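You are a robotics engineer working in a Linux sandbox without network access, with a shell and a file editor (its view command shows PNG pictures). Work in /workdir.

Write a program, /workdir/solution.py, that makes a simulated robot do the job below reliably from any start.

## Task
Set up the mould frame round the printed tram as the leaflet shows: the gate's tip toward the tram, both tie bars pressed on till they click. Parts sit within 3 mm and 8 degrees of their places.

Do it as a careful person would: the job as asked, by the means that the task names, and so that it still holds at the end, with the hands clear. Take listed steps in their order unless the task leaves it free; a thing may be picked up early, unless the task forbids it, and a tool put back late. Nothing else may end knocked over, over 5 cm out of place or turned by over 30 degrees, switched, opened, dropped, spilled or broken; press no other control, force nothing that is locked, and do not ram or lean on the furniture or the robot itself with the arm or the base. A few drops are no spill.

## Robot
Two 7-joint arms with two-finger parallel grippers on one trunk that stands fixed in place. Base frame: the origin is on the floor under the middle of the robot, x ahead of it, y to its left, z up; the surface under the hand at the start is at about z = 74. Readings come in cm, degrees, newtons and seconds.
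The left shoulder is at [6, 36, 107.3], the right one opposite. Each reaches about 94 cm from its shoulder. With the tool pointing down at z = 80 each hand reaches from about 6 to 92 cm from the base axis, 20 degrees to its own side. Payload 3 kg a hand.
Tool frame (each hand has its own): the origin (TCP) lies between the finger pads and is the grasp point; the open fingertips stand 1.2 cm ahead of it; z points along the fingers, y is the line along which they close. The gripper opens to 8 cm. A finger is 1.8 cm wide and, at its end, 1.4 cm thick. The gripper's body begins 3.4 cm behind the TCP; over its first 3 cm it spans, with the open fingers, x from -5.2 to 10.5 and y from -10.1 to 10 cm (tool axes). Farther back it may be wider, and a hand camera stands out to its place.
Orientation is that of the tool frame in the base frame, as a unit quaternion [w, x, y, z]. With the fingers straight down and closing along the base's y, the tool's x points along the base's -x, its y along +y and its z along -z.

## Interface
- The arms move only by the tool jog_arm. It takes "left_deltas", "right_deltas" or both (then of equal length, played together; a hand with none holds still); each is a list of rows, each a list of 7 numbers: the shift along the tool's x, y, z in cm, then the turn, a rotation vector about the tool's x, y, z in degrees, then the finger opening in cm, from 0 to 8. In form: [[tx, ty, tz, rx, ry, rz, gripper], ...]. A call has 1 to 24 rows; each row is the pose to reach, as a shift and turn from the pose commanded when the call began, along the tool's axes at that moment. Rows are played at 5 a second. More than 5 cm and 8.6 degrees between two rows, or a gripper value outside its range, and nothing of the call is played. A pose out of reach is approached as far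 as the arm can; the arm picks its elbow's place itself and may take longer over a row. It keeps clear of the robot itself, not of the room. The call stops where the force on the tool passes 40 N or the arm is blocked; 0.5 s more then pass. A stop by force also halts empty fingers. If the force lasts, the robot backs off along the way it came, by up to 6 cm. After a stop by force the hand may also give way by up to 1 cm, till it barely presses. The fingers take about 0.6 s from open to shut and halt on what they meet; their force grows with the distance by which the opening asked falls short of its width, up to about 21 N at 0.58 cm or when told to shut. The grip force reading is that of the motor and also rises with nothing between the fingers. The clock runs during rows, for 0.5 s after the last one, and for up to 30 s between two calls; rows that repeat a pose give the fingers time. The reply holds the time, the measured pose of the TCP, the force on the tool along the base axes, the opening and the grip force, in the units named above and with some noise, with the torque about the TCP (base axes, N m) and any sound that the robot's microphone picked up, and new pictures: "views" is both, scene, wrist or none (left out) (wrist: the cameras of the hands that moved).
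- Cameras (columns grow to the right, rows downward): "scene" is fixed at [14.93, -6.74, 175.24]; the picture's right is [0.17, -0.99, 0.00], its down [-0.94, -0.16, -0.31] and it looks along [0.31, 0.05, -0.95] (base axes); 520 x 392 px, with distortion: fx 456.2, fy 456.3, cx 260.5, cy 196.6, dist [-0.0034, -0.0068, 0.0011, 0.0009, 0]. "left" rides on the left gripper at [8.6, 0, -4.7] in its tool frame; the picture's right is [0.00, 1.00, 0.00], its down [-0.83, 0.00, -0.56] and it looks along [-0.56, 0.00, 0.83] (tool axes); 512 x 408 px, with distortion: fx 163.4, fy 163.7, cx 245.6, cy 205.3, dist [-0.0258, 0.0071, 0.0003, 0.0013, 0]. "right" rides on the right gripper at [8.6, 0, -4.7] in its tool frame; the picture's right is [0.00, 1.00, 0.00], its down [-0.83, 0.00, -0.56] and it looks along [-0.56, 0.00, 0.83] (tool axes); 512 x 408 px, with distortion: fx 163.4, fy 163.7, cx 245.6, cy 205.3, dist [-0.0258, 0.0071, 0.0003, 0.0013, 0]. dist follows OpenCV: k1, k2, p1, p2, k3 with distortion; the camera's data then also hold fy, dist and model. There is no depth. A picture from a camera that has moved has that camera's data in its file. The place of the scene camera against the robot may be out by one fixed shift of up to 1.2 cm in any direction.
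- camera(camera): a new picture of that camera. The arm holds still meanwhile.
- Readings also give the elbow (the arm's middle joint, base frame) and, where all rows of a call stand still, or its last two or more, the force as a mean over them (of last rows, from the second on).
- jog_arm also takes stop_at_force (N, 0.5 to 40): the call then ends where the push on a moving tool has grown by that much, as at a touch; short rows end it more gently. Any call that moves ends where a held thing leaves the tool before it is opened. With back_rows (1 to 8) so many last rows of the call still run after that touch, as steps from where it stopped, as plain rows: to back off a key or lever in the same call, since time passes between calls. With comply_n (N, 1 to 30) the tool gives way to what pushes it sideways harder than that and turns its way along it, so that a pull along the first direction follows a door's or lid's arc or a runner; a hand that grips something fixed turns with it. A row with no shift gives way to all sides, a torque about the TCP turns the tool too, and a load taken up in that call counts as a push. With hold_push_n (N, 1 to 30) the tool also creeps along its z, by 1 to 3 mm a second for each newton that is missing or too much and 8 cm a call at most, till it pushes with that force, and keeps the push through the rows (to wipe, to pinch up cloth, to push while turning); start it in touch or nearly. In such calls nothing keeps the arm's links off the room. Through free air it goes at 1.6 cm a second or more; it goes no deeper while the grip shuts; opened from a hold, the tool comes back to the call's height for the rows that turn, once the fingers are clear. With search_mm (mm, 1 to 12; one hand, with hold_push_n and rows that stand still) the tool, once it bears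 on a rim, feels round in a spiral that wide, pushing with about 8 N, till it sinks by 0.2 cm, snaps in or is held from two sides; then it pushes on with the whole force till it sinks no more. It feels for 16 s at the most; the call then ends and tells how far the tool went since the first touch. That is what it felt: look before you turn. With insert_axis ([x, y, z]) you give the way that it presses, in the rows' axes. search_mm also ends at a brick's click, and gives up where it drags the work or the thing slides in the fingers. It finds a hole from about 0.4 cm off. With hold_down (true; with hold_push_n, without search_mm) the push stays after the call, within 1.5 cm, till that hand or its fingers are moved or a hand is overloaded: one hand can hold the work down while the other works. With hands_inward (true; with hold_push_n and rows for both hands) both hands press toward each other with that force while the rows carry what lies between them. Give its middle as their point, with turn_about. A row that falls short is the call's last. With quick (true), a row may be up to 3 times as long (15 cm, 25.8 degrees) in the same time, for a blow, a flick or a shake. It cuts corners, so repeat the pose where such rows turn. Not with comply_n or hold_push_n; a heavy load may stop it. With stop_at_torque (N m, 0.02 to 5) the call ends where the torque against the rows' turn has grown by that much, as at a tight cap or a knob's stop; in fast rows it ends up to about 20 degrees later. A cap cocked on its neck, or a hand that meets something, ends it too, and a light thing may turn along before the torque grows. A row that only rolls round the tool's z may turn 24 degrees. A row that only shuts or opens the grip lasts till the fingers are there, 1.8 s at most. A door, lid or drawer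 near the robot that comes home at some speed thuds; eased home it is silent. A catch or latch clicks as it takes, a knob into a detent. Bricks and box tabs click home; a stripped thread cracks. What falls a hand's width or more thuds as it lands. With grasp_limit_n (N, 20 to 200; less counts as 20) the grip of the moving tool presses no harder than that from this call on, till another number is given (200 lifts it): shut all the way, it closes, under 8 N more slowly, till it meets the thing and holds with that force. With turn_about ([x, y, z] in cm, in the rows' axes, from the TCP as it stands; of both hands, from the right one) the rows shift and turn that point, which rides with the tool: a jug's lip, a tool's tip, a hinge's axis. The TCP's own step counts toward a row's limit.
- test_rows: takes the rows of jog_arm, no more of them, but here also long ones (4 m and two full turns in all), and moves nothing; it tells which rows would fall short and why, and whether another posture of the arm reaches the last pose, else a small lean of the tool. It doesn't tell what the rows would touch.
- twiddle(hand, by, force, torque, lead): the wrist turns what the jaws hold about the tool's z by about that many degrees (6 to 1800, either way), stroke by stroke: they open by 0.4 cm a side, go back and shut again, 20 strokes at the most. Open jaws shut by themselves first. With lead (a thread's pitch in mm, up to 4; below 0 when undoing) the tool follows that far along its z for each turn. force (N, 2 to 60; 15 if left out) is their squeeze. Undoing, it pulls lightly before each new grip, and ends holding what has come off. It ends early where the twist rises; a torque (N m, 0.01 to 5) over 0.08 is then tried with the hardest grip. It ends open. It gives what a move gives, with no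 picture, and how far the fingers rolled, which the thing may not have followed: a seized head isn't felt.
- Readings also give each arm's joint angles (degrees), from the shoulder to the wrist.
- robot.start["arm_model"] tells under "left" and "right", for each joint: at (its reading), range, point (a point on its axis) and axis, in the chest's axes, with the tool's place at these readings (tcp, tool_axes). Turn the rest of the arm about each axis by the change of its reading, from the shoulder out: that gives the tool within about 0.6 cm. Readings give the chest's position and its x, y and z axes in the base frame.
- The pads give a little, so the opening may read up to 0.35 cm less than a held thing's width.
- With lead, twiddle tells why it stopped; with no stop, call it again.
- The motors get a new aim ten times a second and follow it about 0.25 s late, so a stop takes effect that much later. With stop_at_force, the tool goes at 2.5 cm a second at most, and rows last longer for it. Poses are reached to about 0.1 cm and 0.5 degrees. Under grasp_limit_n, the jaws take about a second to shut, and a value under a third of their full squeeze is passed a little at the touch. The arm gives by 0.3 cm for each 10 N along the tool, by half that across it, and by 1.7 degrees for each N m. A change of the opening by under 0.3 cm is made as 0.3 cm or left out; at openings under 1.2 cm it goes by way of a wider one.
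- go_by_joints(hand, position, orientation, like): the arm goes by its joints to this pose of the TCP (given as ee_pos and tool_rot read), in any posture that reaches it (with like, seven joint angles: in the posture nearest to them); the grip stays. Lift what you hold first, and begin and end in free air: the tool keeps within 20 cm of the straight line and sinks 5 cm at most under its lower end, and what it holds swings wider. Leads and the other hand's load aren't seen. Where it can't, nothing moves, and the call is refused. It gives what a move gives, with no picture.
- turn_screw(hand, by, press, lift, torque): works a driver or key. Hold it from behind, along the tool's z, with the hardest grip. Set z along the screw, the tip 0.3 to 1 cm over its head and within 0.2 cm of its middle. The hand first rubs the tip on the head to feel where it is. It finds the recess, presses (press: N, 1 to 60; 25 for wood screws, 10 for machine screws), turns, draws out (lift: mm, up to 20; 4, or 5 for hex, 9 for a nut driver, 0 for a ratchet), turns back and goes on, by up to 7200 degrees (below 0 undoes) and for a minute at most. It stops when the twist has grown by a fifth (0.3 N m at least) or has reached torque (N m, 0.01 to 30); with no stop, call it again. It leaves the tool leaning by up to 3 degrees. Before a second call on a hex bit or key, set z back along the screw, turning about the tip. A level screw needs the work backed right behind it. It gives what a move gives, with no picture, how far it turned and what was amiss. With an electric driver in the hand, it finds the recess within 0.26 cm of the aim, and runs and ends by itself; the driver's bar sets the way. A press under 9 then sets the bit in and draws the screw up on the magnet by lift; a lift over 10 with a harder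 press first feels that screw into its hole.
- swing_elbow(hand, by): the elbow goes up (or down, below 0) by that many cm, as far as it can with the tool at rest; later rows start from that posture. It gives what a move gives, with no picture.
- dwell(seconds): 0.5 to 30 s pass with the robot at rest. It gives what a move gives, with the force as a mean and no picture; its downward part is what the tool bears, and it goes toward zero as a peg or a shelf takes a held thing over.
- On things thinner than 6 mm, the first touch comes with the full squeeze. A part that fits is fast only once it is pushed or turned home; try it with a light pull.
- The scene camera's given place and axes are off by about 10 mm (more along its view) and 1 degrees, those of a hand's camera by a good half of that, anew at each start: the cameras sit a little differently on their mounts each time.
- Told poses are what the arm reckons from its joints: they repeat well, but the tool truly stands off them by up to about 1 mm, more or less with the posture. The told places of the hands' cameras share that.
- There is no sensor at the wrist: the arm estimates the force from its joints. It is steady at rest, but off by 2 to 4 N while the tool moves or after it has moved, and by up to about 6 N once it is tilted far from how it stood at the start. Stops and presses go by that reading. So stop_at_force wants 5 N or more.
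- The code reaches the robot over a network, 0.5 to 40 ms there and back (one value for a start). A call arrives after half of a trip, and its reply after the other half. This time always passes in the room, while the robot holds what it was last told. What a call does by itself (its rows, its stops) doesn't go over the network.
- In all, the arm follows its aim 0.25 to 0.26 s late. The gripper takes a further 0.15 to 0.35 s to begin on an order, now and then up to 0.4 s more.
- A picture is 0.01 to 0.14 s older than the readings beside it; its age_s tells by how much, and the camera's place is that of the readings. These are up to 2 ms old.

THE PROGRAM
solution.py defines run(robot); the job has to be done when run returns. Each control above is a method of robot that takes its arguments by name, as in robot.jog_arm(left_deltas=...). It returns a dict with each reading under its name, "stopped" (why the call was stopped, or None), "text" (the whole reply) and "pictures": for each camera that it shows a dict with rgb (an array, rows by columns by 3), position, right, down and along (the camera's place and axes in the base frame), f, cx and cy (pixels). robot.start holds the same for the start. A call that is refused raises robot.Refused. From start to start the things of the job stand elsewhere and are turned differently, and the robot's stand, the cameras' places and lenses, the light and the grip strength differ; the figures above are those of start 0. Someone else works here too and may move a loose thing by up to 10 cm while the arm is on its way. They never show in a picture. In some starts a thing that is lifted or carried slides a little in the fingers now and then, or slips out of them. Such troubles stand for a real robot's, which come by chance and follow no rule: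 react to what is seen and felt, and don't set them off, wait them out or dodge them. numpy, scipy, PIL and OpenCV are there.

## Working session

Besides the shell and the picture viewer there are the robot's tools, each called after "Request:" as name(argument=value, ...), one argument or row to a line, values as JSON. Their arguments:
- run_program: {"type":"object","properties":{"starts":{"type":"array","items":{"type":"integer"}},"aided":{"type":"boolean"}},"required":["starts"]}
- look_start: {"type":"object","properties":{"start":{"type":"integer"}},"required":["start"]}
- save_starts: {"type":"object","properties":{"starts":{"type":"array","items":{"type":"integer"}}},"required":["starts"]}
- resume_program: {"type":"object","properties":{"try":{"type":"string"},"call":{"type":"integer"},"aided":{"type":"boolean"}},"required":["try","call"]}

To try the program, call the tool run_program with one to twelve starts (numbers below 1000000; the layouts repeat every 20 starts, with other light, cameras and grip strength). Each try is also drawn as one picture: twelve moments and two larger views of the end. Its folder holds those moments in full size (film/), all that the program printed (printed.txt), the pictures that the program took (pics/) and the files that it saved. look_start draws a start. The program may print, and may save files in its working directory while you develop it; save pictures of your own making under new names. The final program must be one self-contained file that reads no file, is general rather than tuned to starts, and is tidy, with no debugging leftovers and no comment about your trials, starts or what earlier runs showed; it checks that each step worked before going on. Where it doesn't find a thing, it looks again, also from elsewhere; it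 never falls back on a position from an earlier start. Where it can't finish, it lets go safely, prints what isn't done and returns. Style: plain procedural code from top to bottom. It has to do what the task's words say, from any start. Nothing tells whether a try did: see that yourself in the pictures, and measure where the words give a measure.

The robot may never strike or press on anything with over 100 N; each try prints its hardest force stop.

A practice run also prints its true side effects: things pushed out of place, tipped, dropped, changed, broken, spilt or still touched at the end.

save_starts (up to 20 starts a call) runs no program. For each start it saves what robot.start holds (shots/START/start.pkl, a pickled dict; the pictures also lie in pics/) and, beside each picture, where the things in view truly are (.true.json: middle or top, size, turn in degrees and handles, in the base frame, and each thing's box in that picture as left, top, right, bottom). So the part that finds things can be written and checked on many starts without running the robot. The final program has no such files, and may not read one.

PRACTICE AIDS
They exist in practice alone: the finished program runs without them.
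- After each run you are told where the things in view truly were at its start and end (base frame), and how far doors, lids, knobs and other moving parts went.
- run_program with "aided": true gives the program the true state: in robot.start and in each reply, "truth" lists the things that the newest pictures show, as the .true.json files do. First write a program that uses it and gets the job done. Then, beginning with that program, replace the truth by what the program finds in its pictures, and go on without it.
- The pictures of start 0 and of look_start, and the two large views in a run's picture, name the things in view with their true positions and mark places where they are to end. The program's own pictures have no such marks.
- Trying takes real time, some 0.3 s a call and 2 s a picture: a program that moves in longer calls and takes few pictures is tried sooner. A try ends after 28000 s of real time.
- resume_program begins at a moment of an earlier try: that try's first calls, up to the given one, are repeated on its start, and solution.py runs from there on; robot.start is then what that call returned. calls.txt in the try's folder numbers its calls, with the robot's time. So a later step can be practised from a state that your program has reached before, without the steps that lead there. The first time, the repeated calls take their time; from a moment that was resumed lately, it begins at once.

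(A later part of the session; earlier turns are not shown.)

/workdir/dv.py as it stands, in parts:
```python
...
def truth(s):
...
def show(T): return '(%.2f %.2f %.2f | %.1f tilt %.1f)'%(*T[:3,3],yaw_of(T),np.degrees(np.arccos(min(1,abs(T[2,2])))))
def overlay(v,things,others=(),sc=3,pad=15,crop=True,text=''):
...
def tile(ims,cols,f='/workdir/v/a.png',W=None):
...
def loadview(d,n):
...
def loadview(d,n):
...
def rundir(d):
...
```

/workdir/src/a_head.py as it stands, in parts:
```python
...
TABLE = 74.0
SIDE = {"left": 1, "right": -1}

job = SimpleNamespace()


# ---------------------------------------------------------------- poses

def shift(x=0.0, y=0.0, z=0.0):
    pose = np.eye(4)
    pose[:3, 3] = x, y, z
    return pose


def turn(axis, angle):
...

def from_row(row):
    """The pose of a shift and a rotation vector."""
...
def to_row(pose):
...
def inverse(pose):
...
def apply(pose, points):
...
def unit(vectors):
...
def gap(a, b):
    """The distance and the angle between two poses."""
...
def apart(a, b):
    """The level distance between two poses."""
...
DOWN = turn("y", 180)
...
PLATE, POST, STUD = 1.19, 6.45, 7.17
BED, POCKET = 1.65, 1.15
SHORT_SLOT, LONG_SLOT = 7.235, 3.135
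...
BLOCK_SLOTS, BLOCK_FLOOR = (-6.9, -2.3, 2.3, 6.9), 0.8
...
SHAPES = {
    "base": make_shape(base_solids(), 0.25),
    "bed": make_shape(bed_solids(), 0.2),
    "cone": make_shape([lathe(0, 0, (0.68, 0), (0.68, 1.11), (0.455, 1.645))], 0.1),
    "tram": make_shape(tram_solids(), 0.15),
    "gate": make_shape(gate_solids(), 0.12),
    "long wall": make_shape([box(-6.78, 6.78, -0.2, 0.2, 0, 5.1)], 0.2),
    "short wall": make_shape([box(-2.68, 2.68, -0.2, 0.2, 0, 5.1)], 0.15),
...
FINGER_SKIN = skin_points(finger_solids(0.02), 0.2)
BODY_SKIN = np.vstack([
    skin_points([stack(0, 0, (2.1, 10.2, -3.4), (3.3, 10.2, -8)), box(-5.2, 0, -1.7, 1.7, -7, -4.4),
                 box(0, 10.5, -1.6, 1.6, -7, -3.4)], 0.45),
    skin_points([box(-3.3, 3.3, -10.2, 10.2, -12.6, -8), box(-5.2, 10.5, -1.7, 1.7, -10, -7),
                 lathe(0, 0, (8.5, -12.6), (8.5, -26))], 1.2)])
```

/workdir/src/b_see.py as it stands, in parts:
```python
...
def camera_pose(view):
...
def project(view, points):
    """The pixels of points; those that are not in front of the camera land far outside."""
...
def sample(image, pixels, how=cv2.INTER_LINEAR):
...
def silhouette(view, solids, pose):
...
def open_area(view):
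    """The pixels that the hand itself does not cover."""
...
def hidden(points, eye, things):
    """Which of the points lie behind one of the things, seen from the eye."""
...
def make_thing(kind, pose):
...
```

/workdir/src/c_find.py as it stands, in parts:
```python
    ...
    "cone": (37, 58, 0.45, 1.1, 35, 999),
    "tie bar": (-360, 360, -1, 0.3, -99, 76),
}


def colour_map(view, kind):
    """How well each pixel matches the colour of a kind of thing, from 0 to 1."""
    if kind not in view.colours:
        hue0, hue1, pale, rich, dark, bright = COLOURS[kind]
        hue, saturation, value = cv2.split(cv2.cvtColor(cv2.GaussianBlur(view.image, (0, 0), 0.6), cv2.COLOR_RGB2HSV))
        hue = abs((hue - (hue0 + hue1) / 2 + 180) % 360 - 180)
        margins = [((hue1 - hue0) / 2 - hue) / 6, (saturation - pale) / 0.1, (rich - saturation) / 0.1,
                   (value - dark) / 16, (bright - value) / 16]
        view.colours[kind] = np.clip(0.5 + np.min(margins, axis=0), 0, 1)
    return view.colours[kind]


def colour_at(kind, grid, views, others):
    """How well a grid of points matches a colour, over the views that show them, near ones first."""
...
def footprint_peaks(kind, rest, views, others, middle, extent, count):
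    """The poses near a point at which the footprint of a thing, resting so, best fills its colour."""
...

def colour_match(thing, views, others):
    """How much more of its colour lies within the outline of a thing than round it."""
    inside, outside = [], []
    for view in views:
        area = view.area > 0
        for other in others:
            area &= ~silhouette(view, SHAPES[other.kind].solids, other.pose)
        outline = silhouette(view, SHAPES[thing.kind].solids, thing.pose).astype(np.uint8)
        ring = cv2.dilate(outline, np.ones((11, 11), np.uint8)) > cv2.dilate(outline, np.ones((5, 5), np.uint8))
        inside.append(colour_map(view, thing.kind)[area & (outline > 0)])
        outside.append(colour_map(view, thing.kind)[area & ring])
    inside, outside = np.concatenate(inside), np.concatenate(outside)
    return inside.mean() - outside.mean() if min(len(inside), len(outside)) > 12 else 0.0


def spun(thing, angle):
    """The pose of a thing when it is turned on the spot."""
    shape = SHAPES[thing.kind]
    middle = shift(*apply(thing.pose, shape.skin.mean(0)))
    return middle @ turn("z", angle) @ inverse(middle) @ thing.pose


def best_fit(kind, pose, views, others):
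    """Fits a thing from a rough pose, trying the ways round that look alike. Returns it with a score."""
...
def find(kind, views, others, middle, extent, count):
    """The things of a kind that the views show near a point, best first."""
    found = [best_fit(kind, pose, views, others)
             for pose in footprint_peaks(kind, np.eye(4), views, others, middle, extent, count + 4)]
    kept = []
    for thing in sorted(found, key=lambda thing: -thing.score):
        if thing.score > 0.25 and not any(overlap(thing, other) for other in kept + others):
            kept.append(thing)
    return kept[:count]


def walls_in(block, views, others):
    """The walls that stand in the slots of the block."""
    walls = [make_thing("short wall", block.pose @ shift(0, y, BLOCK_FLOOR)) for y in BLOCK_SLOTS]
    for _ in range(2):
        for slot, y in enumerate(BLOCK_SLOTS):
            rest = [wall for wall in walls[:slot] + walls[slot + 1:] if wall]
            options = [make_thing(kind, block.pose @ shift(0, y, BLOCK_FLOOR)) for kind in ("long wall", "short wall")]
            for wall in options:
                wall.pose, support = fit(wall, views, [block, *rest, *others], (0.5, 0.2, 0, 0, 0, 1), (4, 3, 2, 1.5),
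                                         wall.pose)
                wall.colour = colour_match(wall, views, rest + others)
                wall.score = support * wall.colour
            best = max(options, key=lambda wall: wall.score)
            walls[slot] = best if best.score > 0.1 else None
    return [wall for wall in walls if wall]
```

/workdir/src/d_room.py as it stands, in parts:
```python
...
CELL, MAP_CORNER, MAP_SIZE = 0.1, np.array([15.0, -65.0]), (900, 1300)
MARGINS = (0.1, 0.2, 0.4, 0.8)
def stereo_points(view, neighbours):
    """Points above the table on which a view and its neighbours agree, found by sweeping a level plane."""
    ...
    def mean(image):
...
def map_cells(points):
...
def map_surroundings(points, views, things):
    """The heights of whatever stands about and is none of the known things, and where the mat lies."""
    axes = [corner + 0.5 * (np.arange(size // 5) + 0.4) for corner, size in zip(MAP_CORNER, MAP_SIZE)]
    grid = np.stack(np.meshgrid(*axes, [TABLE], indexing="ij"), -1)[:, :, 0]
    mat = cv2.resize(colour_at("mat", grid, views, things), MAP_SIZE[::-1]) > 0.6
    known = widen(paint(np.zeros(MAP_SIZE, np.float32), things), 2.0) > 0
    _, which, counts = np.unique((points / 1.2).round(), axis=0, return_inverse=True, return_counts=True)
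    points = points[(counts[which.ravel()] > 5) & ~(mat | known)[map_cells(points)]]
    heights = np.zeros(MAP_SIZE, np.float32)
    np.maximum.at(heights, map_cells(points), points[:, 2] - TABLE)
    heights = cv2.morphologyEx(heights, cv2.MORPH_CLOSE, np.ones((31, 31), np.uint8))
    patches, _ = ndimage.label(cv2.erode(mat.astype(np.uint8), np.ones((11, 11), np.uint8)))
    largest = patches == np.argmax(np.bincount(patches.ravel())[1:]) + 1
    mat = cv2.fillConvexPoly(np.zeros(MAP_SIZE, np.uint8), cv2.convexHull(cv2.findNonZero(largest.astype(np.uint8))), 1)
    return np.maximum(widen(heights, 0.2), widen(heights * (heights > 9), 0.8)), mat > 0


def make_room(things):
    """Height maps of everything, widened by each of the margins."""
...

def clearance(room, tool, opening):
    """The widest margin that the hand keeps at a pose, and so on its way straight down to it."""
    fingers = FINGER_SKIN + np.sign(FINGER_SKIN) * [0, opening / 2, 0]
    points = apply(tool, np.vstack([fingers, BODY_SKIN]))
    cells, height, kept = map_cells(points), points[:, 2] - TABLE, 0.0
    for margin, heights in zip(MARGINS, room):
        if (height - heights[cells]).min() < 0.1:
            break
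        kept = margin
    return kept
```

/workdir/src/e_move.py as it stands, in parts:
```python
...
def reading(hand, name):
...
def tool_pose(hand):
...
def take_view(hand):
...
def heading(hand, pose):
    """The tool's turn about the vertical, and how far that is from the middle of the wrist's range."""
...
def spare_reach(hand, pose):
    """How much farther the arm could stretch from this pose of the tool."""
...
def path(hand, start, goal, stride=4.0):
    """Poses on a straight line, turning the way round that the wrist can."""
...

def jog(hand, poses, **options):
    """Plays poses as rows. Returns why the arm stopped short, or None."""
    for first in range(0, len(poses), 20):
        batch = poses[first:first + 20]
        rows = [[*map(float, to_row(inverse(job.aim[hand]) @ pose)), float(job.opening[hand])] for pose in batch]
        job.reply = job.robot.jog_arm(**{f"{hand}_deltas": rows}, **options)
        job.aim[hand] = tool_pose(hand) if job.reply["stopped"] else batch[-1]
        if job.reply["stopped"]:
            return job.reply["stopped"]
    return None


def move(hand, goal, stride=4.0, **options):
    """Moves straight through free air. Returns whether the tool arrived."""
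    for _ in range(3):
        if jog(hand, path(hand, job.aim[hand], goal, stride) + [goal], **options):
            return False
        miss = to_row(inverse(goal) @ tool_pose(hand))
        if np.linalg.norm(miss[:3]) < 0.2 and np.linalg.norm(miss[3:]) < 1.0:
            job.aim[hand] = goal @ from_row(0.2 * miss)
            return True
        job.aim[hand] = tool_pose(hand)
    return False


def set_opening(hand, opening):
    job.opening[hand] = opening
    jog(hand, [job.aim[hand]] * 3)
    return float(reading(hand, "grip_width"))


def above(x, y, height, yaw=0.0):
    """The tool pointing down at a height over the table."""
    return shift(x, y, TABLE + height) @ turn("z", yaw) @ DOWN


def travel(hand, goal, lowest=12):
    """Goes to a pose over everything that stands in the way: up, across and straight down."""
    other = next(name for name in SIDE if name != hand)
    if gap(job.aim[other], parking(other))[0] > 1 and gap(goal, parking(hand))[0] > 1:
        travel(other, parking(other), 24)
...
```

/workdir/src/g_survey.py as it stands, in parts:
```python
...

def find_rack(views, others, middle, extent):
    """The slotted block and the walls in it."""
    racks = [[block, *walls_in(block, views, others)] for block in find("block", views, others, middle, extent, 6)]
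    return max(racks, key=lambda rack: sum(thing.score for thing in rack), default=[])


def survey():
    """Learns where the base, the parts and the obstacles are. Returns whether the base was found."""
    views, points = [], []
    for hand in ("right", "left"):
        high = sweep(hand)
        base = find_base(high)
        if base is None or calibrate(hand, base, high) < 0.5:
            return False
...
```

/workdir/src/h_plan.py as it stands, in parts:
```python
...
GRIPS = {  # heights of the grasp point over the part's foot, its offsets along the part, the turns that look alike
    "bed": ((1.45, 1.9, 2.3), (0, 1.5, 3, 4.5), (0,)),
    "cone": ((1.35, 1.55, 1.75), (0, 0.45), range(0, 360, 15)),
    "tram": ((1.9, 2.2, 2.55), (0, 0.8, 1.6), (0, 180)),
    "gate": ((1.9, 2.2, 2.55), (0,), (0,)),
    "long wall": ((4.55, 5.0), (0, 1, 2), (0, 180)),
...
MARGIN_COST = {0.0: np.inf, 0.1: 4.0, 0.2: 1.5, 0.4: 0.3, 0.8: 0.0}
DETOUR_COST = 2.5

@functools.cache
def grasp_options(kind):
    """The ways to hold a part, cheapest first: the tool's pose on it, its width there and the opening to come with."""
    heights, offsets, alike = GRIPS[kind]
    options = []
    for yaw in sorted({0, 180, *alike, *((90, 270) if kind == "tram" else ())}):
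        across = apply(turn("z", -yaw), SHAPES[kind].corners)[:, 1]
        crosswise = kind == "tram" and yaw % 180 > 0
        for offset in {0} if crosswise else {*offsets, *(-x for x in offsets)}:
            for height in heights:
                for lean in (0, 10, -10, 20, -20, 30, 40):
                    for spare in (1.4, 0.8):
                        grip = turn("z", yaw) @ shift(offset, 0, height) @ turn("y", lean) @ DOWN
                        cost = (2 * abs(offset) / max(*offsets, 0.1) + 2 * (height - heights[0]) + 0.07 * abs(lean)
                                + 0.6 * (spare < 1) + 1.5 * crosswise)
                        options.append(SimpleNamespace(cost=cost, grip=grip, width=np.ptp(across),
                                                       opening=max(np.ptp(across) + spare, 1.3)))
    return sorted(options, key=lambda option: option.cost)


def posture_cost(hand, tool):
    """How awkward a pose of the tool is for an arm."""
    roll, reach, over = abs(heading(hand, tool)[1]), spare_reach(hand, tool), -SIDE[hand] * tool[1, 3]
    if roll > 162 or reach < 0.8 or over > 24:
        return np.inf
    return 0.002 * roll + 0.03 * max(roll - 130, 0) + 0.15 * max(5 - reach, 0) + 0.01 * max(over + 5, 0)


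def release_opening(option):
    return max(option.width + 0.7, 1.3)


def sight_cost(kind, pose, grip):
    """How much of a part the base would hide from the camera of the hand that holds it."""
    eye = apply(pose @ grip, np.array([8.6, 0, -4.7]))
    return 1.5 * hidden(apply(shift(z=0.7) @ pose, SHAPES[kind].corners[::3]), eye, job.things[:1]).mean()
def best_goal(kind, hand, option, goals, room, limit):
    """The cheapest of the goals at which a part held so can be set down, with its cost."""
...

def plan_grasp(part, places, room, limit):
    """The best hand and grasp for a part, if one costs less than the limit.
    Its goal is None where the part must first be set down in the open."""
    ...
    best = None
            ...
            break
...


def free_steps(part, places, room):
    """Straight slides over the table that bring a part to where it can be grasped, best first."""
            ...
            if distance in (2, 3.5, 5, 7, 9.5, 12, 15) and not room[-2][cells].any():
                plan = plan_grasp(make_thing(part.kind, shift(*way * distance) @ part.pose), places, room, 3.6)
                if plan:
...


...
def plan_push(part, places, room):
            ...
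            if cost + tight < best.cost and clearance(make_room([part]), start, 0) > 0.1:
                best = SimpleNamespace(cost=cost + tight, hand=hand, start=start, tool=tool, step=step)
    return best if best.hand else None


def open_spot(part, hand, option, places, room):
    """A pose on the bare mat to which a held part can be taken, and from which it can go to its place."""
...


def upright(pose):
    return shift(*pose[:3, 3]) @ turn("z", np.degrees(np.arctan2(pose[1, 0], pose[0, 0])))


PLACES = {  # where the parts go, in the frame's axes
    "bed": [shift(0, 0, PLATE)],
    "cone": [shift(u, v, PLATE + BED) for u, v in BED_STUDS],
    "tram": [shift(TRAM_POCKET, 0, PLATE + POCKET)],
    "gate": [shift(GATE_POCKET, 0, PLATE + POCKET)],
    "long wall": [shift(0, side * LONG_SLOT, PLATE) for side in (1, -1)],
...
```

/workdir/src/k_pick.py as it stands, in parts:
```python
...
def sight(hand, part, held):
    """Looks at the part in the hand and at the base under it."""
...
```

```bash
cd /workdir && python - <<'EOF'
def sub(path, old, new, count=1):
    s=open(path).read(); assert old in s, (path, old[:60]); open(path,'w').write(s.replace(old,new,count))
def between(path, a, b, new):
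    s=open(path).read(); i=s.index(a); j=s.index(b,i) if b else len(s); open(path,'w').write(s[:i]+new+s[j:])

sub('src/a_head.py','''job = SimpleNamespace()
''','''job = SimpleNamespace()


class Setback(Exception):
    """A step did not work."""


def check(condition, complaint):
    if not condition:
        raise Setback(complaint)
''')

between('src/c_find.py','def colour_match','def spun','''def colour_match(thing, views, others):
    """How much more of its colour shows on a thing than round it."""
    skin = SHAPES[thing.kind].skin
    points = apply(thing.pose, 0.75 * skin[::len(skin) // 150 + 1] + 0.25 * skin.mean(0))
    inside, outside = [], []
    for view in views:
        pixels = project(view, points)[None]
        shown = (sample(view.area, pixels, cv2.INTER_NEAREST)[0] > 0) & ~hidden(points, camera_pose(view)[:3, 3], others)
        if not shown.any():
            continue
        outline = silhouette(view, SHAPES[thing.kind].solids, thing.pose).astype(np.uint8)
        ring = cv2.dilate(outline, np.ones((11, 11), np.uint8)) > cv2.dilate(outline, np.ones((5, 5), np.uint8))
        for other in others:
            ring &= ~silhouette(view, SHAPES[other.kind].solids, other.pose)
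        inside.append((sample(colour_map(view, thing.kind), pixels)[0][shown].mean(), shown.mean() * outline.sum()))
        outside.append(colour_map(view, thing.kind)[ring & (view.area > 0)])
    if sum(weight for _, weight in inside) < 12:
        return 0.0
    matches, weights = zip(*inside)
    return np.average(matches, weights=weights) - np.concatenate([[0], *outside]).mean()


''')
sub('src/c_find.py','wall.colour = colour_match(wall, views, rest + others)','wall.colour = colour_match(wall, views, [block, *rest, *others])')
open('src/c_find.py','a').write('''def find_rack(views, others, middle, extent):
    """The slotted block and the walls in it. The walls hide the block's ends, so their tops are lined up too."""
    offsets = np.arange(-3.5, 3.5, 0.1)
    tops = np.array([[[x, y + offset, BLOCK_FLOOR + WALL] for x in range(-2, 3) for y in BLOCK_SLOTS] for offset in offsets])
    racks = []
    for block in find("block", views, others, middle, extent, 3):
        offset = offsets[colour_at("short wall", apply(block.pose, tops), views, others).mean(1).argmax()]
        blocks = [block] + [best_fit("block", block.pose @ shift(0, offset), views, others)] * bool(abs(offset) > 0.3)
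        racks += [[block, *walls_in(block, views, others)] for block in blocks]
    return max(racks, key=lambda rack: sum(thing.score for thing in rack), default=[])


''')
sub('src/a_head.py','BED, POCKET = 1.65, 1.15','BED, POCKET, WALL = 1.65, 1.15, 5.1')
sub('src/a_head.py','-0.2, 0.2, 0, 5.1)','-0.2, 0.2, 0, WALL)',2)

between('src/d_room.py','def clearance',None,'''def clearance(room, tool, opening, load=()):
    """The widest margin that the hand and its load keep at a pose, and so on their way straight down to it."""
    fingers = FINGER_SKIN + np.sign(FINGER_SKIN) * [0, opening / 2, 0]
    points = apply(tool, np.vstack([fingers, BODY_SKIN, *load]))
    cells, height, kept = map_cells(points), points[:, 2] - TABLE, 0.0
    for margin, heights in zip(MARGINS, room):
        if (height - heights[cells]).min() < 0.1:
            break
        kept = margin
    return kept


''')
sub('src/d_room.py','''    patches, _ = ndimage''','''    heights = np.maximum(heights, cv2.morphologyEx(heights * (heights > 9), cv2.MORPH_CLOSE, np.ones((1, 131), np.uint8)))
    patches, _ = ndimage''')

between('src/e_move.py','def jog',None,'''def jog(hand, poses, **options):
    """Plays poses as rows. Returns why the arm stopped short, or None."""
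    for first in range(0, len(poses), 20):
        batch = poses[first:first + 20]
        rows = [[*map(float, to_row(inverse(job.aim[hand]) @ pose)), float(job.opening[hand])] for pose in batch]
        job.reply = job.robot.jog_arm(**{f"{hand}_deltas": rows}, **options)
        job.aim[hand] = tool_pose(hand) if job.reply["stopped"] else batch[-1]
        job.clicks += "snap" in job.reply["text"].partition("heard:")[2]
        if job.load and reading(job.load.hand, "grip_width") < 0.15:
            job.load, job.focus = None, tool_pose(hand)[:2, 3]
            raise Setback("it slipped out of the fingers")
        if job.reply["stopped"]:
            return job.reply["stopped"]
    return None


def move(hand, goal, stride=4.0):
    """Moves straight through free air."""
    for _ in range(3):
        stopped = jog(hand, path(hand, job.aim[hand], goal, stride) + [goal])
        check(not stopped, f"the arm was stopped ({stopped})")
        miss = to_row(inverse(goal) @ tool_pose(hand))
        if np.linalg.norm(miss[:3]) < 0.2 and np.linalg.norm(miss[3:]) < 1.0:
            job.aim[hand] = goal @ from_row(0.2 * miss)
            return
        job.aim[hand] = tool_pose(hand)
    check(np.linalg.norm(miss[:3]) < 1 and np.linalg.norm(miss[3:]) < 4, "the arm fell short of its aim")


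def creep(hand, goal, force=8):
    """Moves slowly toward a pose till the tool gets there or meets something. Returns how far short it is."""
    jog(hand, path(hand, job.aim[hand], goal, 0.5) + [goal], stop_at_force=force)
    return gap(goal, tool_pose(hand))[0]


def set_opening(hand, opening):
    job.opening[hand] = opening
    jog(hand, [job.aim[hand]] * 3)
    return float(reading(hand, "grip_width"))


def above(x, y, height):
    """The tool pointing down at a height over the table."""
    return shift(x, y, TABLE + height) @ DOWN


def parking(hand):
    return above(36, 48 * SIDE[hand], 30)


def travel(hand, goal, opening, lowest=12):
    """Goes to a pose over everything that stands in the way: up, across and straight down.
    The other hand makes way first, and the fingers take their new opening on the way across."""
    other = next(name for name in SIDE if name != hand)
    if gap(job.aim[other], parking(other))[0] > 2 and gap(goal, parking(hand))[0] > 2:
        travel(other, parking(other), 8.0, 24)
    room = make_room(job.things)
    load = [apply(job.load.in_hand, SHAPES[job.load.part.kind].skin)] if job.load else []
    for height in (lowest, 16, 20, 25, 30):
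        ends = [shift(z=max(TABLE + max(height, lowest) - pose[2, 3], 0)) @ pose for pose in (job.aim[hand], goal)]
        if all(clearance(room, pose, 8, load) == MARGINS[-1] for pose in path(hand, *ends, 1.5)):
            break
    if gap(job.aim[hand], ends[0])[0] > 0.1:
        move(hand, ends[0])
    job.opening[hand] = opening
    move(hand, ends[1])
    if gap(ends[1], goal)[0] > 0.01:
        move(hand, goal)


''')

open('src/g_survey.py','w').write('''# ---------------------------------------------------------------- looking round

def view_from(hand, pose):
    travel(hand, pose, 8.0, pose[2, 3] - TABLE)
    return take_view(hand)


def sweep(hand, nearer):
    """Pictures from high up over this hand's half of the table."""
    inner = {"left": 8, "right": -2}[hand]
    stations = [(44, inner + 12 * SIDE[hand], 28)]
    stations += [(54 + 6 * (i % 2), inner + (24 - 6 * i) * SIDE[hand], 30) for i in range(5)]
    return [view_from(hand, above(x - nearer, y, height)) for x, y, height in stations]


def find_base(views):
    """Finds the base and, roughly, how the camera of these views sits on its hand."""
    hand, results = views[0].hand, []
    job.mount[hand] = np.eye(4)
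    for pose in footprint_peaks("base", np.eye(4), views, [], (58, 0), 40, 6):
        for angle in (0, 180):
            job.mount[hand] = np.eye(4)
            base = make_thing("base", pose @ turn("z", angle))
            base.pose, support = fit(base, views, [], (1, 1, 0, 0, 0, 5), (8, 6, 4, 3, 2, 1.5), None, (0.5,) * 6)
            arrow = apply(base.pose, np.array([[[9.25, 0, PLATE]]]))
            red = max(sample(colour_map(view, "gate"), project(view, arrow))[0, 0] for view in views)
            results.append((support + 0.1 * red, base, job.mount[hand]))
    score, base, job.mount[hand] = max(results, key=lambda result: result[0], default=(0, None, np.eye(4)))
    check(score > 0.55, "the base is not to be seen")
    return base


def calibrate(hand, base, high_views):
    """Looks at the base from several sides to learn how the camera truly sits on the hand."""
    views = []
    sides = [base.pose @ turn("z", angle) @ DOWN for angle in (0, 90, 180, 270)]
    for side in sorted(sides, key=lambda pose: heading(hand, pose)[1] * -SIDE[hand]):
        for back, height in ((0, 11.5), (6, 15)):
            pose = shift(z=height) @ side @ shift(-back)
            if abs(heading(hand, pose)[1]) < 150 and spare_reach(hand, pose) > 1:
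                move(hand, pose)
                views.append(take_view(hand))
    for reaches in ((12, 10, 8, 6, 4, 3), (3, 2, 2, 1.5, 1.5)):
        base.pose, support = fit(base, views + high_views[::2], [], (1, 1, 0, 0, 0, 2), reaches, None, (0.7,) * 6)
        for view in views + high_views:
            view.area = open_area(view)
    check(support > 0.5, "the base does not look as it should")
    job.base[hand] = base.pose


def loose(kind):
    return [thing for thing in job.things if thing.kind == kind and thing.place is None]


def besides(part):
    return [thing for thing in job.things if thing is not part]


def find_missing(views, middle, extent):
    """Adds to the known things those that are missing and show near a point."""
    if not loose("block"):
        job.things += find_rack(views, job.things, middle, extent)
    for kind in ("bed", "tram", "gate", "cone", "tie bar"):
        missing = len(PLACES[kind]) - sum(thing.kind == kind for thing in job.things)
        if missing:
            job.things += find(kind, views, job.things, middle, extent, missing)


def survey(nearer):
    """Learns where the base, the parts and the obstacles are."""
    views, points = [], []
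    for hand in ("right", "left"):
        high = sweep(hand, nearer)
        base = find_base(high)
        calibrate(hand, base, high)
        views += high
        points += [stereo_points(high[i], [high[i - 1], high[i + 1]]) for i in range(2, len(high) - 1)]
    job.things = [base]
    find_missing(views, (58, 0), 42)
    job.surroundings, job.mat = map_surroundings(np.vstack(points), views, job.things)


def refit(thing, views):
    """Sharpens the pose of a resting thing. Returns how well the views show it there."""
    others = besides(thing)
    trial = make_thing(thing.kind, thing.pose)
    free = thing.kind != "cone"
    trial.pose, _ = fit(trial, views, others, (0.5, 0.5, 0.05, 0.3, 0.3, 5 * free), (6, 4, 3))
    trial.pose, support = fit(trial, views, others, (0.2, 0.2, 0.05, 0.5, 0.5, 2 * free), (2, 1.5, 1.5))
    score = support * colour_match(trial, views, others)
    if score > FAINT:
        thing.pose = trial.pose
    return score


def look_again(points):
    """Takes new pictures round some points and brings what is known of the loose things there up to date."""
    views = []
    for x, y in points:
        hand = "left" if y > 0 else "right"
        views += [view_from(hand, above(np.clip(x + dx, 36, 66), np.clip(y + dy, -42, 42), 26))
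                  for dx, dy in ((-4, -8), (8, 0), (-4, 8))]
    middle = np.mean(points, axis=0)
    extent = 16 + abs(points - middle).max()
    for thing in job.things[1:]:
        near = abs(thing.pose[:2, 3] - middle).max() < extent
        if near and thing.place is None and refit(thing, views) <= FAINT:
            job.things = besides(thing)
    rack = loose("block") + loose("long wall") + loose("short wall")
    whole = len(loose("block")) + sum("wall" in thing.kind for thing in job.things) == 5
    if not whole and all(abs(block.pose[:2, 3] - middle).max() < extent for block in loose("block")):
        job.things = [thing for thing in job.things if not any(thing is piece for piece in rack)]
    find_missing(views, middle, extent + 6)


''')
sub('src/c_find.py','''def colour_map''','''def colour_map''')
sub('src/c_find.py','''    "tie bar": (-360, 360, -1, 0.3, -99, 76),
}
''','''    "tie bar": (-360, 360, -1, 0.3, -99, 76),
}
FAINT, CLEAR = 0.12, 0.25  # scores from which a thing counts as still there, and as newly found
''')
sub('src/c_find.py','thing.score > 0.25','thing.score > CLEAR')
sub('src/c_find.py','best.score > 0.1 else','best.score > FAINT else')

between('src/h_plan.py','@functools.cache','def release_opening','''@functools.cache
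def grasp_options(kind):
    """The ways to hold a part, cheapest first. Grip is the tool's pose on the part as the fingers come down,
    hold once they are shut: a part that is taken askew turns between them, and must be set down again."""
    heights, offsets, alike = GRIPS[kind]
    skews = (0,) if kind == "cone" or "wall" in kind else (0, 15, -15, 30, -30) + (45, -45) * (kind == "tie bar")
    options = []
    for yaw in sorted({0, 180, *alike, *((90, 270) if kind in ("tram", "gate") else ())}):
        crosswise = kind != "cone" and yaw % 180 > 0
        width = np.ptp(apply(turn("z", -yaw), SHAPES[kind].corners)[:, 1])
        along = {0} if crosswise else {*offsets, *(-x for x in offsets)}
        for offset, height, lean, skew in itertools.product(along, heights, (0, 10, -10, 20, -20, 30, 40), skews):
            spot = shift(-0.99 * (kind == "gate" and crosswise)) @ turn("z", yaw) @ shift(offset, 0, height)
            hold, grip = (spot @ turn("z", angle) @ turn("y", lean) @ DOWN for angle in (0, skew))
            span = (width + (1.8 + 0.03 * abs(lean)) * abs(np.sin(np.radians(skew)))) / np.cos(np.radians(skew))
            for spare in (1.4, 0.8):
                cost = (2 * abs(offset) / max(*offsets, 0.1) + 2 * (height - heights[0]) + 0.07 * abs(lean)
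                        + 0.6 * (spare < 1) + 1.5 * crosswise + 0.04 * abs(skew))
                if span + spare <= 8 and not (skew and crosswise):
                    options.append(SimpleNamespace(cost=cost, grip=grip, hold=hold, width=width, span=span,
                                                   opening=max(span + spare, 1.3),
                                                   direct=not skew and not (kind == "gate" and crosswise)))
    return sorted(options, key=lambda option: option.cost)


def posture_cost(hand, tool):
    """How awkward a pose of the tool is for an arm, the more so where the hand has been blocked before."""
    roll, reach, over = abs(heading(hand, tool)[1]), spare_reach(hand, tool), -SIDE[hand] * tool[1, 3]
    if roll > 162 or reach < 0.8 or over > 24:
        return np.inf
    blocked = sum(distance < 1.2 and angle < 13 for distance, angle in (gap(tool, pose) for pose in job.blocked))
    return 0.002 * roll + 0.03 * max(roll - 130, 0) + 0.15 * max(5 - reach, 0) + 0.01 * max(over + 5, 0) + 3 * blocked


''')
between('src/h_plan.py','def plan_grasp','def free_steps','''def plan_grasp(part, place, room, limit):
    """The best hand and grasp for a part, if one costs less than the limit.
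    Its goal is None where the part must first be set down in the open."""
    goals = [job.things[0].pose @ place @ turn("z", angle) for angle in GRIPS[part.kind][2]]
    detour = np.inf if "wall" in part.kind else DETOUR_COST
    best = None
    for option in grasp_options(part.kind):
        least = option.cost + (0 if option.direct else detour)
        if least >= limit:
            continue
        tool = upright(part.pose) @ option.grip
        costs = {hand: posture_cost(hand, tool) for hand in SIDE}
        if least + min(costs.values()) >= limit:
            continue
        extra = MARGIN_COST[clearance(room, tool, option.opening)]
        if least + min(costs.values()) + extra >= limit:
            continue
        extra += sight_cost(part.kind, part.pose, option.grip)
        if not option.direct:
            extra += 10 * np.mean(room[0][map_cells(apply(tool @ inverse(option.hold), SHAPES[part.kind].skin))] > 0)
        for hand in SIDE:
            cost = option.cost + costs[hand] + extra
            if cost < limit:
                onward, goal = best_goal(part.kind, hand, option, goals * option.direct, room,
                                         min(detour, limit - cost + 0.01))
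                if cost + onward < limit:
                    limit = cost + onward
                    best = SimpleNamespace(**{**vars(option), "cost": limit}, part=part, hand=hand, goal=goal)
    return best


''')
between('src/h_plan.py','def open_spot','def upright','''def open_spot(load, place, room):
    """A pose on the bare mat to which a held part can be taken, and from which it can go to its place."""
    free = cv2.distanceTransform((job.mat & (room[0] == 0)).astype(np.uint8), cv2.DIST_L2, 5)[::20, ::20] * CELL
    best = np.inf, None
    for cell in np.argsort(-free, axis=None)[:24]:
        x, y = MAP_CORNER + np.array(np.unravel_index(cell, free.shape)) * 20 * CELL
        for yaw in range(0, 360, 45):
            pose = shift(x, y, TABLE) @ turn("z", yaw)
            cost = posture_cost(load.hand, pose @ load.hold) - 0.1 * free.flat[cell]
            if cost < best[0] and not room[-1][map_cells(apply(pose, SHAPES[load.part.kind].skin))].any():
                cost += MARGIN_COST[clearance(room, pose @ load.hold, load.opening)]
                if cost < best[0]:
                    plan = plan_grasp(make_thing(load.part.kind, pose), place, room, min(best[0] - cost, DETOUR_COST))
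                    best = min(best, (cost + (plan.cost if plan else 8), pose), key=lambda option: option[0])
    check(best[1] is not None, "there is no room to set it down")
    return best[1]


''')
s=open('src/h_plan.py').read()
s=s.replace('part, places, room','part, place, room').replace('@ part.pose), places, room','@ part.pose), place, room')
s=s.replace('best = SimpleNamespace(cost=cost + tight, hand=hand, start=start, tool=tool, step=step)','best = SimpleNamespace(cost=cost + tight, part=part, hand=hand, start=start, end=end)')
open('src/h_plan.py','w').write(s)

open('src/k_pick.py','w').write('''# ---------------------------------------------------------------- handling a loose part

def come_down(part, hand, tool, opening):
    """Brings the fingers down beside a part, checking on the way that it lies as was thought.
    Tool is the pose to reach, in the part's axes. Returns the picture taken on the way."""
    job.focus = part.pose[:2, 3]
    travel(hand, shift(z=7) @ upright(part.pose) @ tool, opening)
    before, view = part.pose, take_view(hand)
    score = refit(part, [view])
    for rival in find(part.kind, [view], besides(part), job.focus, 4, 1) if "wall" not in part.kind else ():
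        if rival.score > score + 0.1:
            part.pose = rival.pose
            raise Setback("it lies otherwise than it seemed to")
    check(score > FAINT and apart(before, part.pose) < 0.8, "it is not where it was seen")
    goal = upright(part.pose) @ tool
    move(hand, shift(z=2.5) @ goal)
    if creep(hand, goal) > 0.25:
        job.blocked.append(goal)
        raise Setback("the hand met something on its way down")
    return view


def pick(plan):
    """Grips a part and lifts it."""
    part, hand = plan.part, plan.hand
    views = [come_down(part, hand, plan.grip, plan.opening), take_view(hand)]
    before = part.pose
    check(refit(part, views) > FAINT and apart(before, part.pose) < 0.4, "it is not between the fingers")
    if not plan.width - 0.3 < set_opening(hand, 0) < plan.span + 0.2:
        set_opening(hand, plan.opening)
        raise Setback("the fingers did not shut on it")
    offset = to_row(inverse(tool_pose(hand)) @ part.pose @ plan.grip)
    plan.in_hand = from_row(offset * [1, 0, 1, 0, 1, 0]) @ inverse(plan.hold)
    job.things, job.load = besides(part), plan
    move(hand, shift(z=3) @ job.aim[hand], 1.0)


def push(plan):
    """Pushes a part over the table with the closed fingertips."""
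    part, hand = plan.part, plan.hand
    start, end = (inverse(upright(part.pose)) @ pose for pose in (plan.start, plan.end))
    come_down(part, hand, start, 0)
    start, end = (upright(part.pose) @ pose for pose in (start, end))
    job.things = besides(part)
    if creep(hand, end, 12) > 1:
        job.blocked.append(start)
    creep(hand, shift(*0.5 * unit(start[:3, 3] - end[:3, 3])) @ job.aim[hand])


def release(opening):
    hand, job.load = job.load.hand, None
    set_opening(hand, opening)
    move(hand, shift(z=7) @ tool_pose(hand), 2.0)


def set_down(place):
    """Sets the held part down in the open, or a wall back in its slot."""
    load = job.load
    if "wall" in load.part.kind:
        spot, tool = load.part.pose, load.part.pose @ inverse(load.in_hand)
    else:
        spot = open_spot(load, place, make_room(job.things))
        tool = spot @ load.hold
    travel(load.hand, shift(z=2.5) @ tool, 0, 14)
    creep(load.hand, shift(z=-0.3) @ tool, 6)
    job.focus = spot[:2, 3]
    release(load.opening)


# ---------------------------------------------------------------- putting a part in its place

ENTRY = {  # the height over its place at which a part can first meet the frame
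    "bed": STUD - PLATE, "cone": 0.6, "tram": 0.5, "gate": 0.5,
    "long wall": STUD - PLATE, "short wall": STUD - PLATE, "tie bar": STUD - POST,
}


def seen_place(view, kind, place, others):
    """Where a view shows a place to be: by the base, and for the parts that go on the bed, by the bed."""
    base = make_thing("base", job.base[view.hand])
    base.pose, _ = fit(base, [view], others[1:], (0.15, 0.15, 0.1, 0.2, 0.2, 0.3), (4, 3, 2, 1.5))
    if kind not in ("cone", "tram", "gate"):
        return upright(base.pose @ place)
    bed = make_thing("bed", base.pose @ PLACES["bed"][0])
    rest = [base] + [thing for thing in others[1:] if thing.kind != "bed"]
    bed.pose, _ = fit(bed, [view], rest, (0.1, 0.1, 0.05, 0.1, 0.1, 0.3), (3, 2, 1.5))
    return upright(bed.pose @ inverse(PLACES["bed"][0]) @ place)


def seen_in_hand(view, load):
    """Where a view shows the held part to be, which may have slid between the fingers."""
    kind, pose = load.part.kind, view.tool @ load.in_hand
    best, merit = fit(make_thing(kind, pose), [view], job.things, (0.08, 0.05, 0.01, 0.2, 0.3, 0.4), (3, 2, 1.5), view.tool)
    merit += 0.08
    for x, z, angle in itertools.product((0, -0.5, 0.5), (0, 0.5), (0, -10, 10)):
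        trial = make_thing(kind, view.tool @ from_row([x, 0, z, 0, angle, 0]) @ load.in_hand)
        slid, support = fit(trial, [view], job.things, (0.4, 0.03, 0.4, 0.2, 8, 0.3), (8, 5, 3, 2, 1.5), view.tool)
        if support > merit:
            best, merit = slid, support
    return best


def line_up(load, place):
    """Brings the held part to just over its place, by sight. Returns the tool's pose for the part in its place."""
    hand, kind = load.hand, load.part.kind
    target = job.base[hand] @ place
    travel(hand, shift(z=max(ENTRY[kind] + 2, 5)) @ target @ inverse(load.in_hand), 0, 14)
    for _ in range(2):
        view = take_view(hand)
        held = make_thing(kind, seen_in_hand(view, load))
        load.in_hand = inverse(view.tool) @ held.pose
        goal = seen_place(view, kind, place, job.things + [held]) @ inverse(load.in_hand)
        check(clearance(make_room(job.things), shift(z=0.15) @ goal, load.width) > 0, "it has slid too far in the fingers")
        move(hand, shift(z=ENTRY[kind] + 0.5) @ goal, 2.0)
    return goal


def seat(load, goal):
    """Lowers the held part into its place, feeling for it where it catches. Returns whether it is home."""
    hand, kind = load.hand, load.part.kind
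    down = [float(x) for x in -goal[2, :3]]
    if "wall" in kind and creep(hand, shift(z=POST - PLATE - 0.2) @ goal) < 0.4:
        for along in (0.15, -0.15, 0):
            jog(hand, [shift(z=POST - PLATE - 0.2) @ goal @ shift(along)] * 2)
    if creep(hand, shift(z=-0.1) @ goal) > (0.7 if kind == "tie bar" else 0.35):
        jog(hand, [job.aim[hand]] * 5, hold_push_n=10, search_mm=2.5, insert_axis=down)
        job.aim[hand] = tool_pose(hand)
    height = tool_pose(hand)[2, 3] - goal[2, 3]
    if kind != "tie bar":
        return height < 0.25
    clicks = job.clicks
    for force in (25, 30):
        if height < 0.65 and job.clicks == clicks:
            jog(hand, [job.aim[hand]] * 12, hold_push_n=force)
    return job.clicks > clicks


def in_place(part, view):
    """Whether a view shows a part sitting in its place."""
    others = besides(part)
    part.pose = seen_place(view, part.kind, part.place, others + [part])
    pose, support = fit(part, [view], others, (0.2, 0.2, 0.1, 2, 2, 2 * (part.kind != "cone")), (4, 3, 2, 1.5))
    distance, angle = gap(part.pose, pose)
    return support > 0.55 and distance < 0.3 and angle < 6


def put_in(load):
    """Puts the held part in its place, lets go and checks that it sits there."""
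    hand, part = load.hand, load.part
    place = inverse(job.things[0].pose) @ load.goal
    for _ in range(3):
        goal = line_up(load, place)
        job.focus = goal[:2, 3]
        if seat(load, goal):
            break
        creep(hand, shift(z=ENTRY[part.kind] + 0.5) @ goal)
    else:
        raise Setback("it does not go in")
    release(release_opening(load))
    part.pose, part.place = load.goal, place
    job.things.append(part)
    for step in (0, 3, -6):
        if step:
            move(hand, shift(z=2) @ job.aim[hand] @ shift(-abs(step), step))
        if in_place(part, take_view(hand)):
            return
    job.things = besides(part)
    raise Setback("it does not sit in its place")


''')
open('src/y_run.py','w').write('''# ---------------------------------------------------------------- the job

def choose(planner, kind, place, *limit):
    """The cheapest plan for any loose part of a kind, or None."""
    plans = [planner(part, place, make_room(besides(part)), *limit) for part in loose(kind)]
    return min(filter(None, plans), key=lambda plan: plan.cost, default=None)


def fill(kind, place):
    """Gets a part of a kind into a place, looking again after each setback. Returns whether it is there."""
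    everywhere = job.things[0].pose[:2, 3] + np.array([(-4, 22), (14, 14), (-8, 0), (14, -14), (-4, -22)])
    for attempt in range(9):
        try:
            if job.load:
                set_down(place)
            if attempt:
                look_again(np.array([job.focus]))
            if not loose(kind) or attempt == 4:
                look_again(everywhere)
            check(loose(kind), "it is not to be seen")
            plan = choose(plan_grasp, kind, place, 8)
            if plan is None:
                plan = choose(plan_push, kind, place)
                check(plan, "there is no room for the hand beside it")
                push(plan)
                continue
            pick(plan)
            if plan.goal is not None:
                put_in(plan)
                return True
        except (Setback, job.robot.Refused) as setback:
            print(f"{kind}: {setback}")
    return False


def withdraw(place):
    """Sets down whatever is held and takes both hands clear."""
    for _ in range(3):
        try:
            if job.load:
                set_down(place)
            for hand in sorted(SIDE, key=lambda hand: gap(job.aim[hand], parking(hand))[0]):
                travel(hand, parking(hand), 8.0, 24)
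            return
        except (Setback, job.robot.Refused) as setback:
            print(f"withdrawing: {setback}")


def run(robot):
    job.robot, job.reply = robot, robot.start
    job.aim = {hand: tool_pose(hand) for hand in SIDE}
    job.opening = {hand: 8.0 for hand in SIDE}
    job.mount = {hand: np.eye(4) for hand in SIDE}
    job.base, job.things, job.blocked, job.clicks = {}, [], [], 0
    job.surroundings, job.load = np.zeros(MAP_SIZE, np.float32), None
    steps = [(kind, place) for kind, places in PLACES.items() for place in places]
    for nearer in (0, 5, -4):
        try:
            survey(nearer)
            break
        except (Setback, robot.Refused) as setback:
            print(f"survey: {setback}")
    if job.things:
        job.focus = job.things[0].pose[:2, 3]
        while steps and fill(*steps[0]):
            steps.pop(0)
    withdraw(steps[0][1] if steps else None)
    print("Not done: " + ", ".join(kind for kind, _ in steps) if steps else "The mould frame is set up.")
''')
EOF
cat > src/z_dev.py <<'EOF'


# ======== development hooks (not part of the final program)
import pickle as _pk, time as _tm, sys as _sys, re as _re, builtins as _bi
np.set_printoptions(suppress=True, linewidth=200, precision=2)
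_n = [0]; _calls = [0]; _fits = []
_logf = open('log.txt', 'w')
def _names():
    f = _sys._getframe(3); names = []
    while f and len(names) < 2:
        if f.f_code.co_name[0] not in '<_' and f.f_code.co_name not in ('fit', 'jog', 'wrapped'): names.append(f.f_code.co_name)
        f = f.f_back
    return names
def _log(*a):
    _bi.print('#%d' % _calls[0], '<'.join(_names()), *a, file=_logf, flush=True)
def print(*a):
    _log('PRINT', *a); _bi.print(*a)
def _show(T): return '(%.2f %.2f %.2f|%.1f t%.1f)' % (*T[:3, 3], np.degrees(np.arctan2(T[1, 0], T[0, 0])), np.degrees(np.arccos(min(1, abs(T[2, 2])))))
_make_view = make_view
def make_view(hand, picture, tool, opening):
    v = _make_view(hand, picture, tool, opening)
    v.n = _n[0]; _n[0] += 1
    p = {k: x for k, x in picture.items() if k != 'rgb'}
    p['png'] = cv2.imencode('.png', picture['rgb'])[1]
    p['load'] = job.load and (job.load.part.kind, job.load.in_hand); p['call'] = _calls[0]
    _pk.dump((hand, p, tool, opening, [(t.kind, t.pose, t.place) for t in job.things]), open('view%03d.pkl' % v.n, 'wb'))
    return v
_fit = fit; _slides = []
def fit(thing, views, others, spread, reaches, frame=None, *a, **k):
    T, s = _fit(thing, views, others, spread, reaches, frame, *a, **k)
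    who = _sys._getframe(1).f_code.co_name
    if who == 'seen_in_hand': _slides.append((s, T))
    elif who not in ('best_fit', 'walls_in', 'find_base'):
        F = shift(*thing.pose[:3, 3]) if frame is None else frame
        _fits.append((thing.kind, thing.pose, T, [v.n for v in views], [(t.kind, t.pose) for t in others], spread, reaches, frame))
        _log('fit%d' % (len(_fits) - 1), thing.kind, 'v%d' % views[-1].n, _show(T), 'd', to_row(inverse(F) @ T @ inverse(thing.pose) @ F), 's%.2f' % s)
    return T, s
_seen = seen_in_hand
def seen_in_hand(view, load):
    _slides.clear(); T = _seen(view, load)
    d = lambda T: to_row(inverse(view.tool) @ T @ inverse(load.in_hand))
    s1, T1 = max(_slides[1:] or _slides, key=lambda x: x[0])
    _fits.append((load.part.kind, view.tool @ load.in_hand, T, [view.n], [(t.kind, t.pose) for t in job.things]))
    _log('HAND fit%d' % (len(_fits) - 1), load.part.kind, 'v%d' % view.n, 'H0 %.2f' % _slides[0][0], d(_slides[0][1])[[0, 1, 5]], 'H1 %.2f' % s1, d(T1)[[0, 2, 4]], '' if T is _slides[0][1] else 'SLID %s' % d(T)[[0, 2, 4]])
    return T
_jog = jog
def jog(hand, poses, **o):
    r = None
    try:
        r = _jog(hand, poses, **o)
        return r
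    finally:
        snd = [l for l in job.reply['text'].split('\n') if l.strip() and not _re.match(r'time|left_|right_|chest|stopped|stops so|.*joints allow', l)]
        if o or r or snd or _sys._getframe(1).f_code.co_name != 'move':
            why = _re.sub(r'stopped in row \d+ \(\w+ hand\): ', '', job.reply['stopped'] or '')
            _log('jog', hand[0], ' '.join('%s=%s' % (k[:6], x) for k, x in o.items() if k != 'insert_axis'), _show(tool_pose(hand)), 'miss', tool_pose(hand)[:3, 3] - poses[-1][:3, 3], 'F', reading(hand, 'wrist_force'), 'w%.2f' % reading(hand, 'grip_width'), 'TOUCH' if 'as much as' in why else why[:110], snd or '')
def _wrap(name, text):
    f = globals()[name]
    def wrapped(*a, **k):
        t = _tm.process_time(); r = f(*a, **k); t = _tm.process_time() - t
        s = text(r, *a)
        if s: _log(name.upper(), s, '%.0fs' % t if t > 2 else '')
        return r
    globals()[name] = wrapped
def _plan(p, planner, kind, *a):
    if not p: return kind + ' NONE ' + ' '.join(_show(t.pose) for t in loose(kind))
    if hasattr(p, 'grip'): return '%s %s %s cost %.1f grip %s open %.1f %s' % (kind, _show(p.part.pose), p.hand, p.cost, _show(p.grip), p.opening, 'RELAY' if p.goal is None else '')
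    return '%s %s %s cost %.1f PUSH %s to %s' % (kind, _show(p.part.pose), p.hand, p.cost, _show(p.start), _show(p.end))
_wrap('choose', _plan)
_wrap('refit', lambda r, t, v: '%s %.2f' % (t.kind, r))
_wrap('in_place', lambda r, t, v: '%s %s' % (t.kind, r))
_wrap('find', lambda r, kind, *a: kind + ' ' + ' '.join('%s%.2f' % (_show(t.pose), t.score) for t in r))
_wrap('find_rack', lambda r, *a: 'rack ' + ' '.join('%s%s%.2f' % (t.kind[0], _show(t.pose) if t.kind == 'block' else '', t.score) for t in r))
_wrap('open_spot', lambda r, *a: _show(r))
class _Robot:
    def __init__(s, r): s.r = r; s.start = r.start; s.Refused = r.Refused
    def __getattr__(s, name):
        def call(**k):
            _calls[0] += 1
            r = getattr(s.r, name)(**k)
            _bi.print('#%d' % _calls[0], name, r.get('text'), file=_raw, flush=True)
            if r.get('truth') and name == 'camera': _truth[_n[0]] = r['truth']
            return r
        return call
_raw = open('raw.txt', 'w'); _truth = {}
_run = run
def run(robot):
    try:
        _run(_Robot(robot))
    finally:
        _pk.dump({k: x for k, x in vars(job).items() if k in ('mount', 'base')}, open('job.pkl', 'wb'))
        _pk.dump((_fits, _truth), open('fits.pkl', 'wb'))
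        np.savez_compressed('maps.npz', s=job.surroundings, m=getattr(job, 'mat', 0))
EOF
./mk.sh dev
cat > t6.py <<'EOF'
from dv import *
for r in sys.argv[1:]:
    d=rundir(r); s=int(r.split('start')[1]); V=[loadview(d,n) for n in range(min(26,len(glob.glob(d+'/view*'))))]
    H=[v for v in V if v.tool[2,3]>100][:12]; t=time.time()
    job.things=[make_thing('base',job.base['left'])]; find_missing(H,(58,0),42); tr=truth(s); line=''
    for th in job.things[1:]:
        e=min(apart(th.pose,x.pose) for x in tr if x.kind==th.kind); line+=' %s%.2f'%(th.kind[:2],th.score)+('(%.1f)'%e if e>0.25 else '')
    print(r,len(job.things),line,'%.0fs'%(time.time()-t),flush=True)
EOF
(python t6.py 012_start10 012_start5 012_start12 010_start2 > o1.txt 2>&1 &  python t6.py 010_start4 010_start11 010_start18 > o2.txt 2>&1; wait); cat o1.txt o2.txt
```

```text
1388 solution.py
012_start10 14  bl0.58 lo0.60 lo0.52 sh0.30 sh0.13 be0.88 tr0.86 ga0.88 co0.99 co0.94 co0.94 ti0.89 ti0.61 8s
012_start5 14  bl0.65 lo0.56 lo0.53 sh0.17 sh0.17 be0.86 tr0.83 ga0.82 co0.92 co0.92 co0.86 ti0.89 ti0.87 8s
Traceback (most recent call last):
  File "/workdir/t6.py", line 7, in <module>
    e=min(apart(th.pose,x.pose) for x in tr if x.kind==th.kind); line+=' %s%.2f'%(th.kind[:2],th.score)+('(%.1f)'%e if e>0.25 else '')
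ValueError: min() iterable argument is empty
010_start4 14  bl0.49 lo0.71 lo0.61 sh0.41 sh0.46 be0.87 tr0.85 ga0.86 co0.89 co0.87 co0.83 ti0.92 ti0.71 8s
010_start11 9  be0.88 tr0.87 ga0.86 co0.92 co0.90 co0.90 ti0.87 ti0.83 6s
010_start18 14  bl0.48 lo0.49 lo0.45 sh0.30 sh0.24 be0.80 tr0.82 ga0.75 co0.88 co0.87 co0.86 ti0.86 ti0.82 11s
```

```bash
cd /workdir && python - <<'EOF'
def sub(path, old, new, count=1):
    s=open(path).read(); assert old in s, (path, old[:60]); open(path,'w').write(s.replace(old,new,count))
sub('src/c_find.py','''    points = apply(thing.pose, 0.75 * skin[::len(skin) // 150 + 1] + 0.25 * skin.mean(0))
''','''    skin = skin[skin[:, 2] > WALL - 0.1] if "wall" in thing.kind else skin  # a clear wall is blue along its top only
    points = apply(thing.pose, 0.75 * skin[::len(skin) // 150 + 1] + 0.25 * skin.mean(0))
''')
sub('t6.py','e=min(apart(th.pose,x.pose) for x in tr if x.kind==th.kind)','e=min([apart(th.pose,x.pose) for x in tr if x.kind==th.kind]+[99])')
EOF
cat > t8.py <<'EOF'
from dv import *
r=sys.argv[1]; d=rundir(r); s=int(r.split('start')[1]); V=[loadview(d,n) for n in range(min(26,len(glob.glob(d+'/view*'))))]
H=[v for v in V if v.tool[2,3]>100][:12]; base=make_thing('base',job.base['left'])
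tb=[t for t in truth(s) if t.kind=='block'][0]; print(show(tb.pose))
for p in footprint_peaks('block',np.eye(4),H,[base],(58,0),42,10)+[tb.pose]:
    b=best_fit('block',p,H,[base]); print(show(p),show(b.pose),round(b.colour,2),round(b.support,2))
for w in walls_in(b,H,[base]): print(w.kind,w.score,w.colour)
tile([overlay(v,[b],sc=3,pad=40) for v in H[6:12]],6,W=280)
EOF
python t8.py 010_start11
```

```text
(64.90 18.70 74.00 | -90.0 tilt 0.0)
(30.75 33.25 74.00 | 0.0 tilt 0.0) (30.94 34.14 73.99 | 0.0 tilt 0.1) 0.25 0.42
(30.75 35.00 74.00 | 0.0 tilt 0.0) (30.94 36.23 74.00 | -0.0 tilt 0.1) 0.31 0.4
(29.00 -33.25 74.00 | 0.0 tilt 0.0) (28.96 -32.24 74.00 | 0.7 tilt 0.0) 0.15 0.34
(30.25 -33.50 74.00 | 165.0 tilt 0.0) (30.10 -34.04 73.99 | 169.8 tilt 0.0) 0.38 0.15
(31.00 28.75 74.00 | 0.0 tilt 0.0) (30.94 29.66 73.99 | 0.1 tilt 0.1) 0.26 0.45
(31.25 1.50 74.00 | 0.0 tilt 0.0) (31.25 1.88 74.10 | -0.1 tilt 0.1) 0.44 0.42
(30.25 -0.25 74.00 | 15.0 tilt 0.0) (31.02 -0.37 73.95 | 2.1 tilt 0.3) 0.4 0.28
(63.75 18.50 74.00 | 90.0 tilt 0.0) (64.37 18.65 74.12 | 90.3 tilt 0.1) 0.44 0.52
(64.00 18.50 74.00 | 90.0 tilt 0.0) (64.94 18.65 74.13 | 90.3 tilt 0.1) 0.44 0.63
(64.25 18.50 74.00 | 90.0 tilt 0.0) (64.94 18.65 74.13 | 90.3 tilt 0.1) 0.44 0.63
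(64.90 18.70 74.00 | -90.0 tilt 0.0) (64.94 18.65 74.13 | -89.7 tilt 0.1) 0.43 0.63
short wall 0.6444760067513534 0.835822684450085
short wall 0.7647492510328364 0.9489748086066042
long wall 0.7426490053131181 0.9425243458426233
long wall 0.7553154152446031 0.9897054701839595
```

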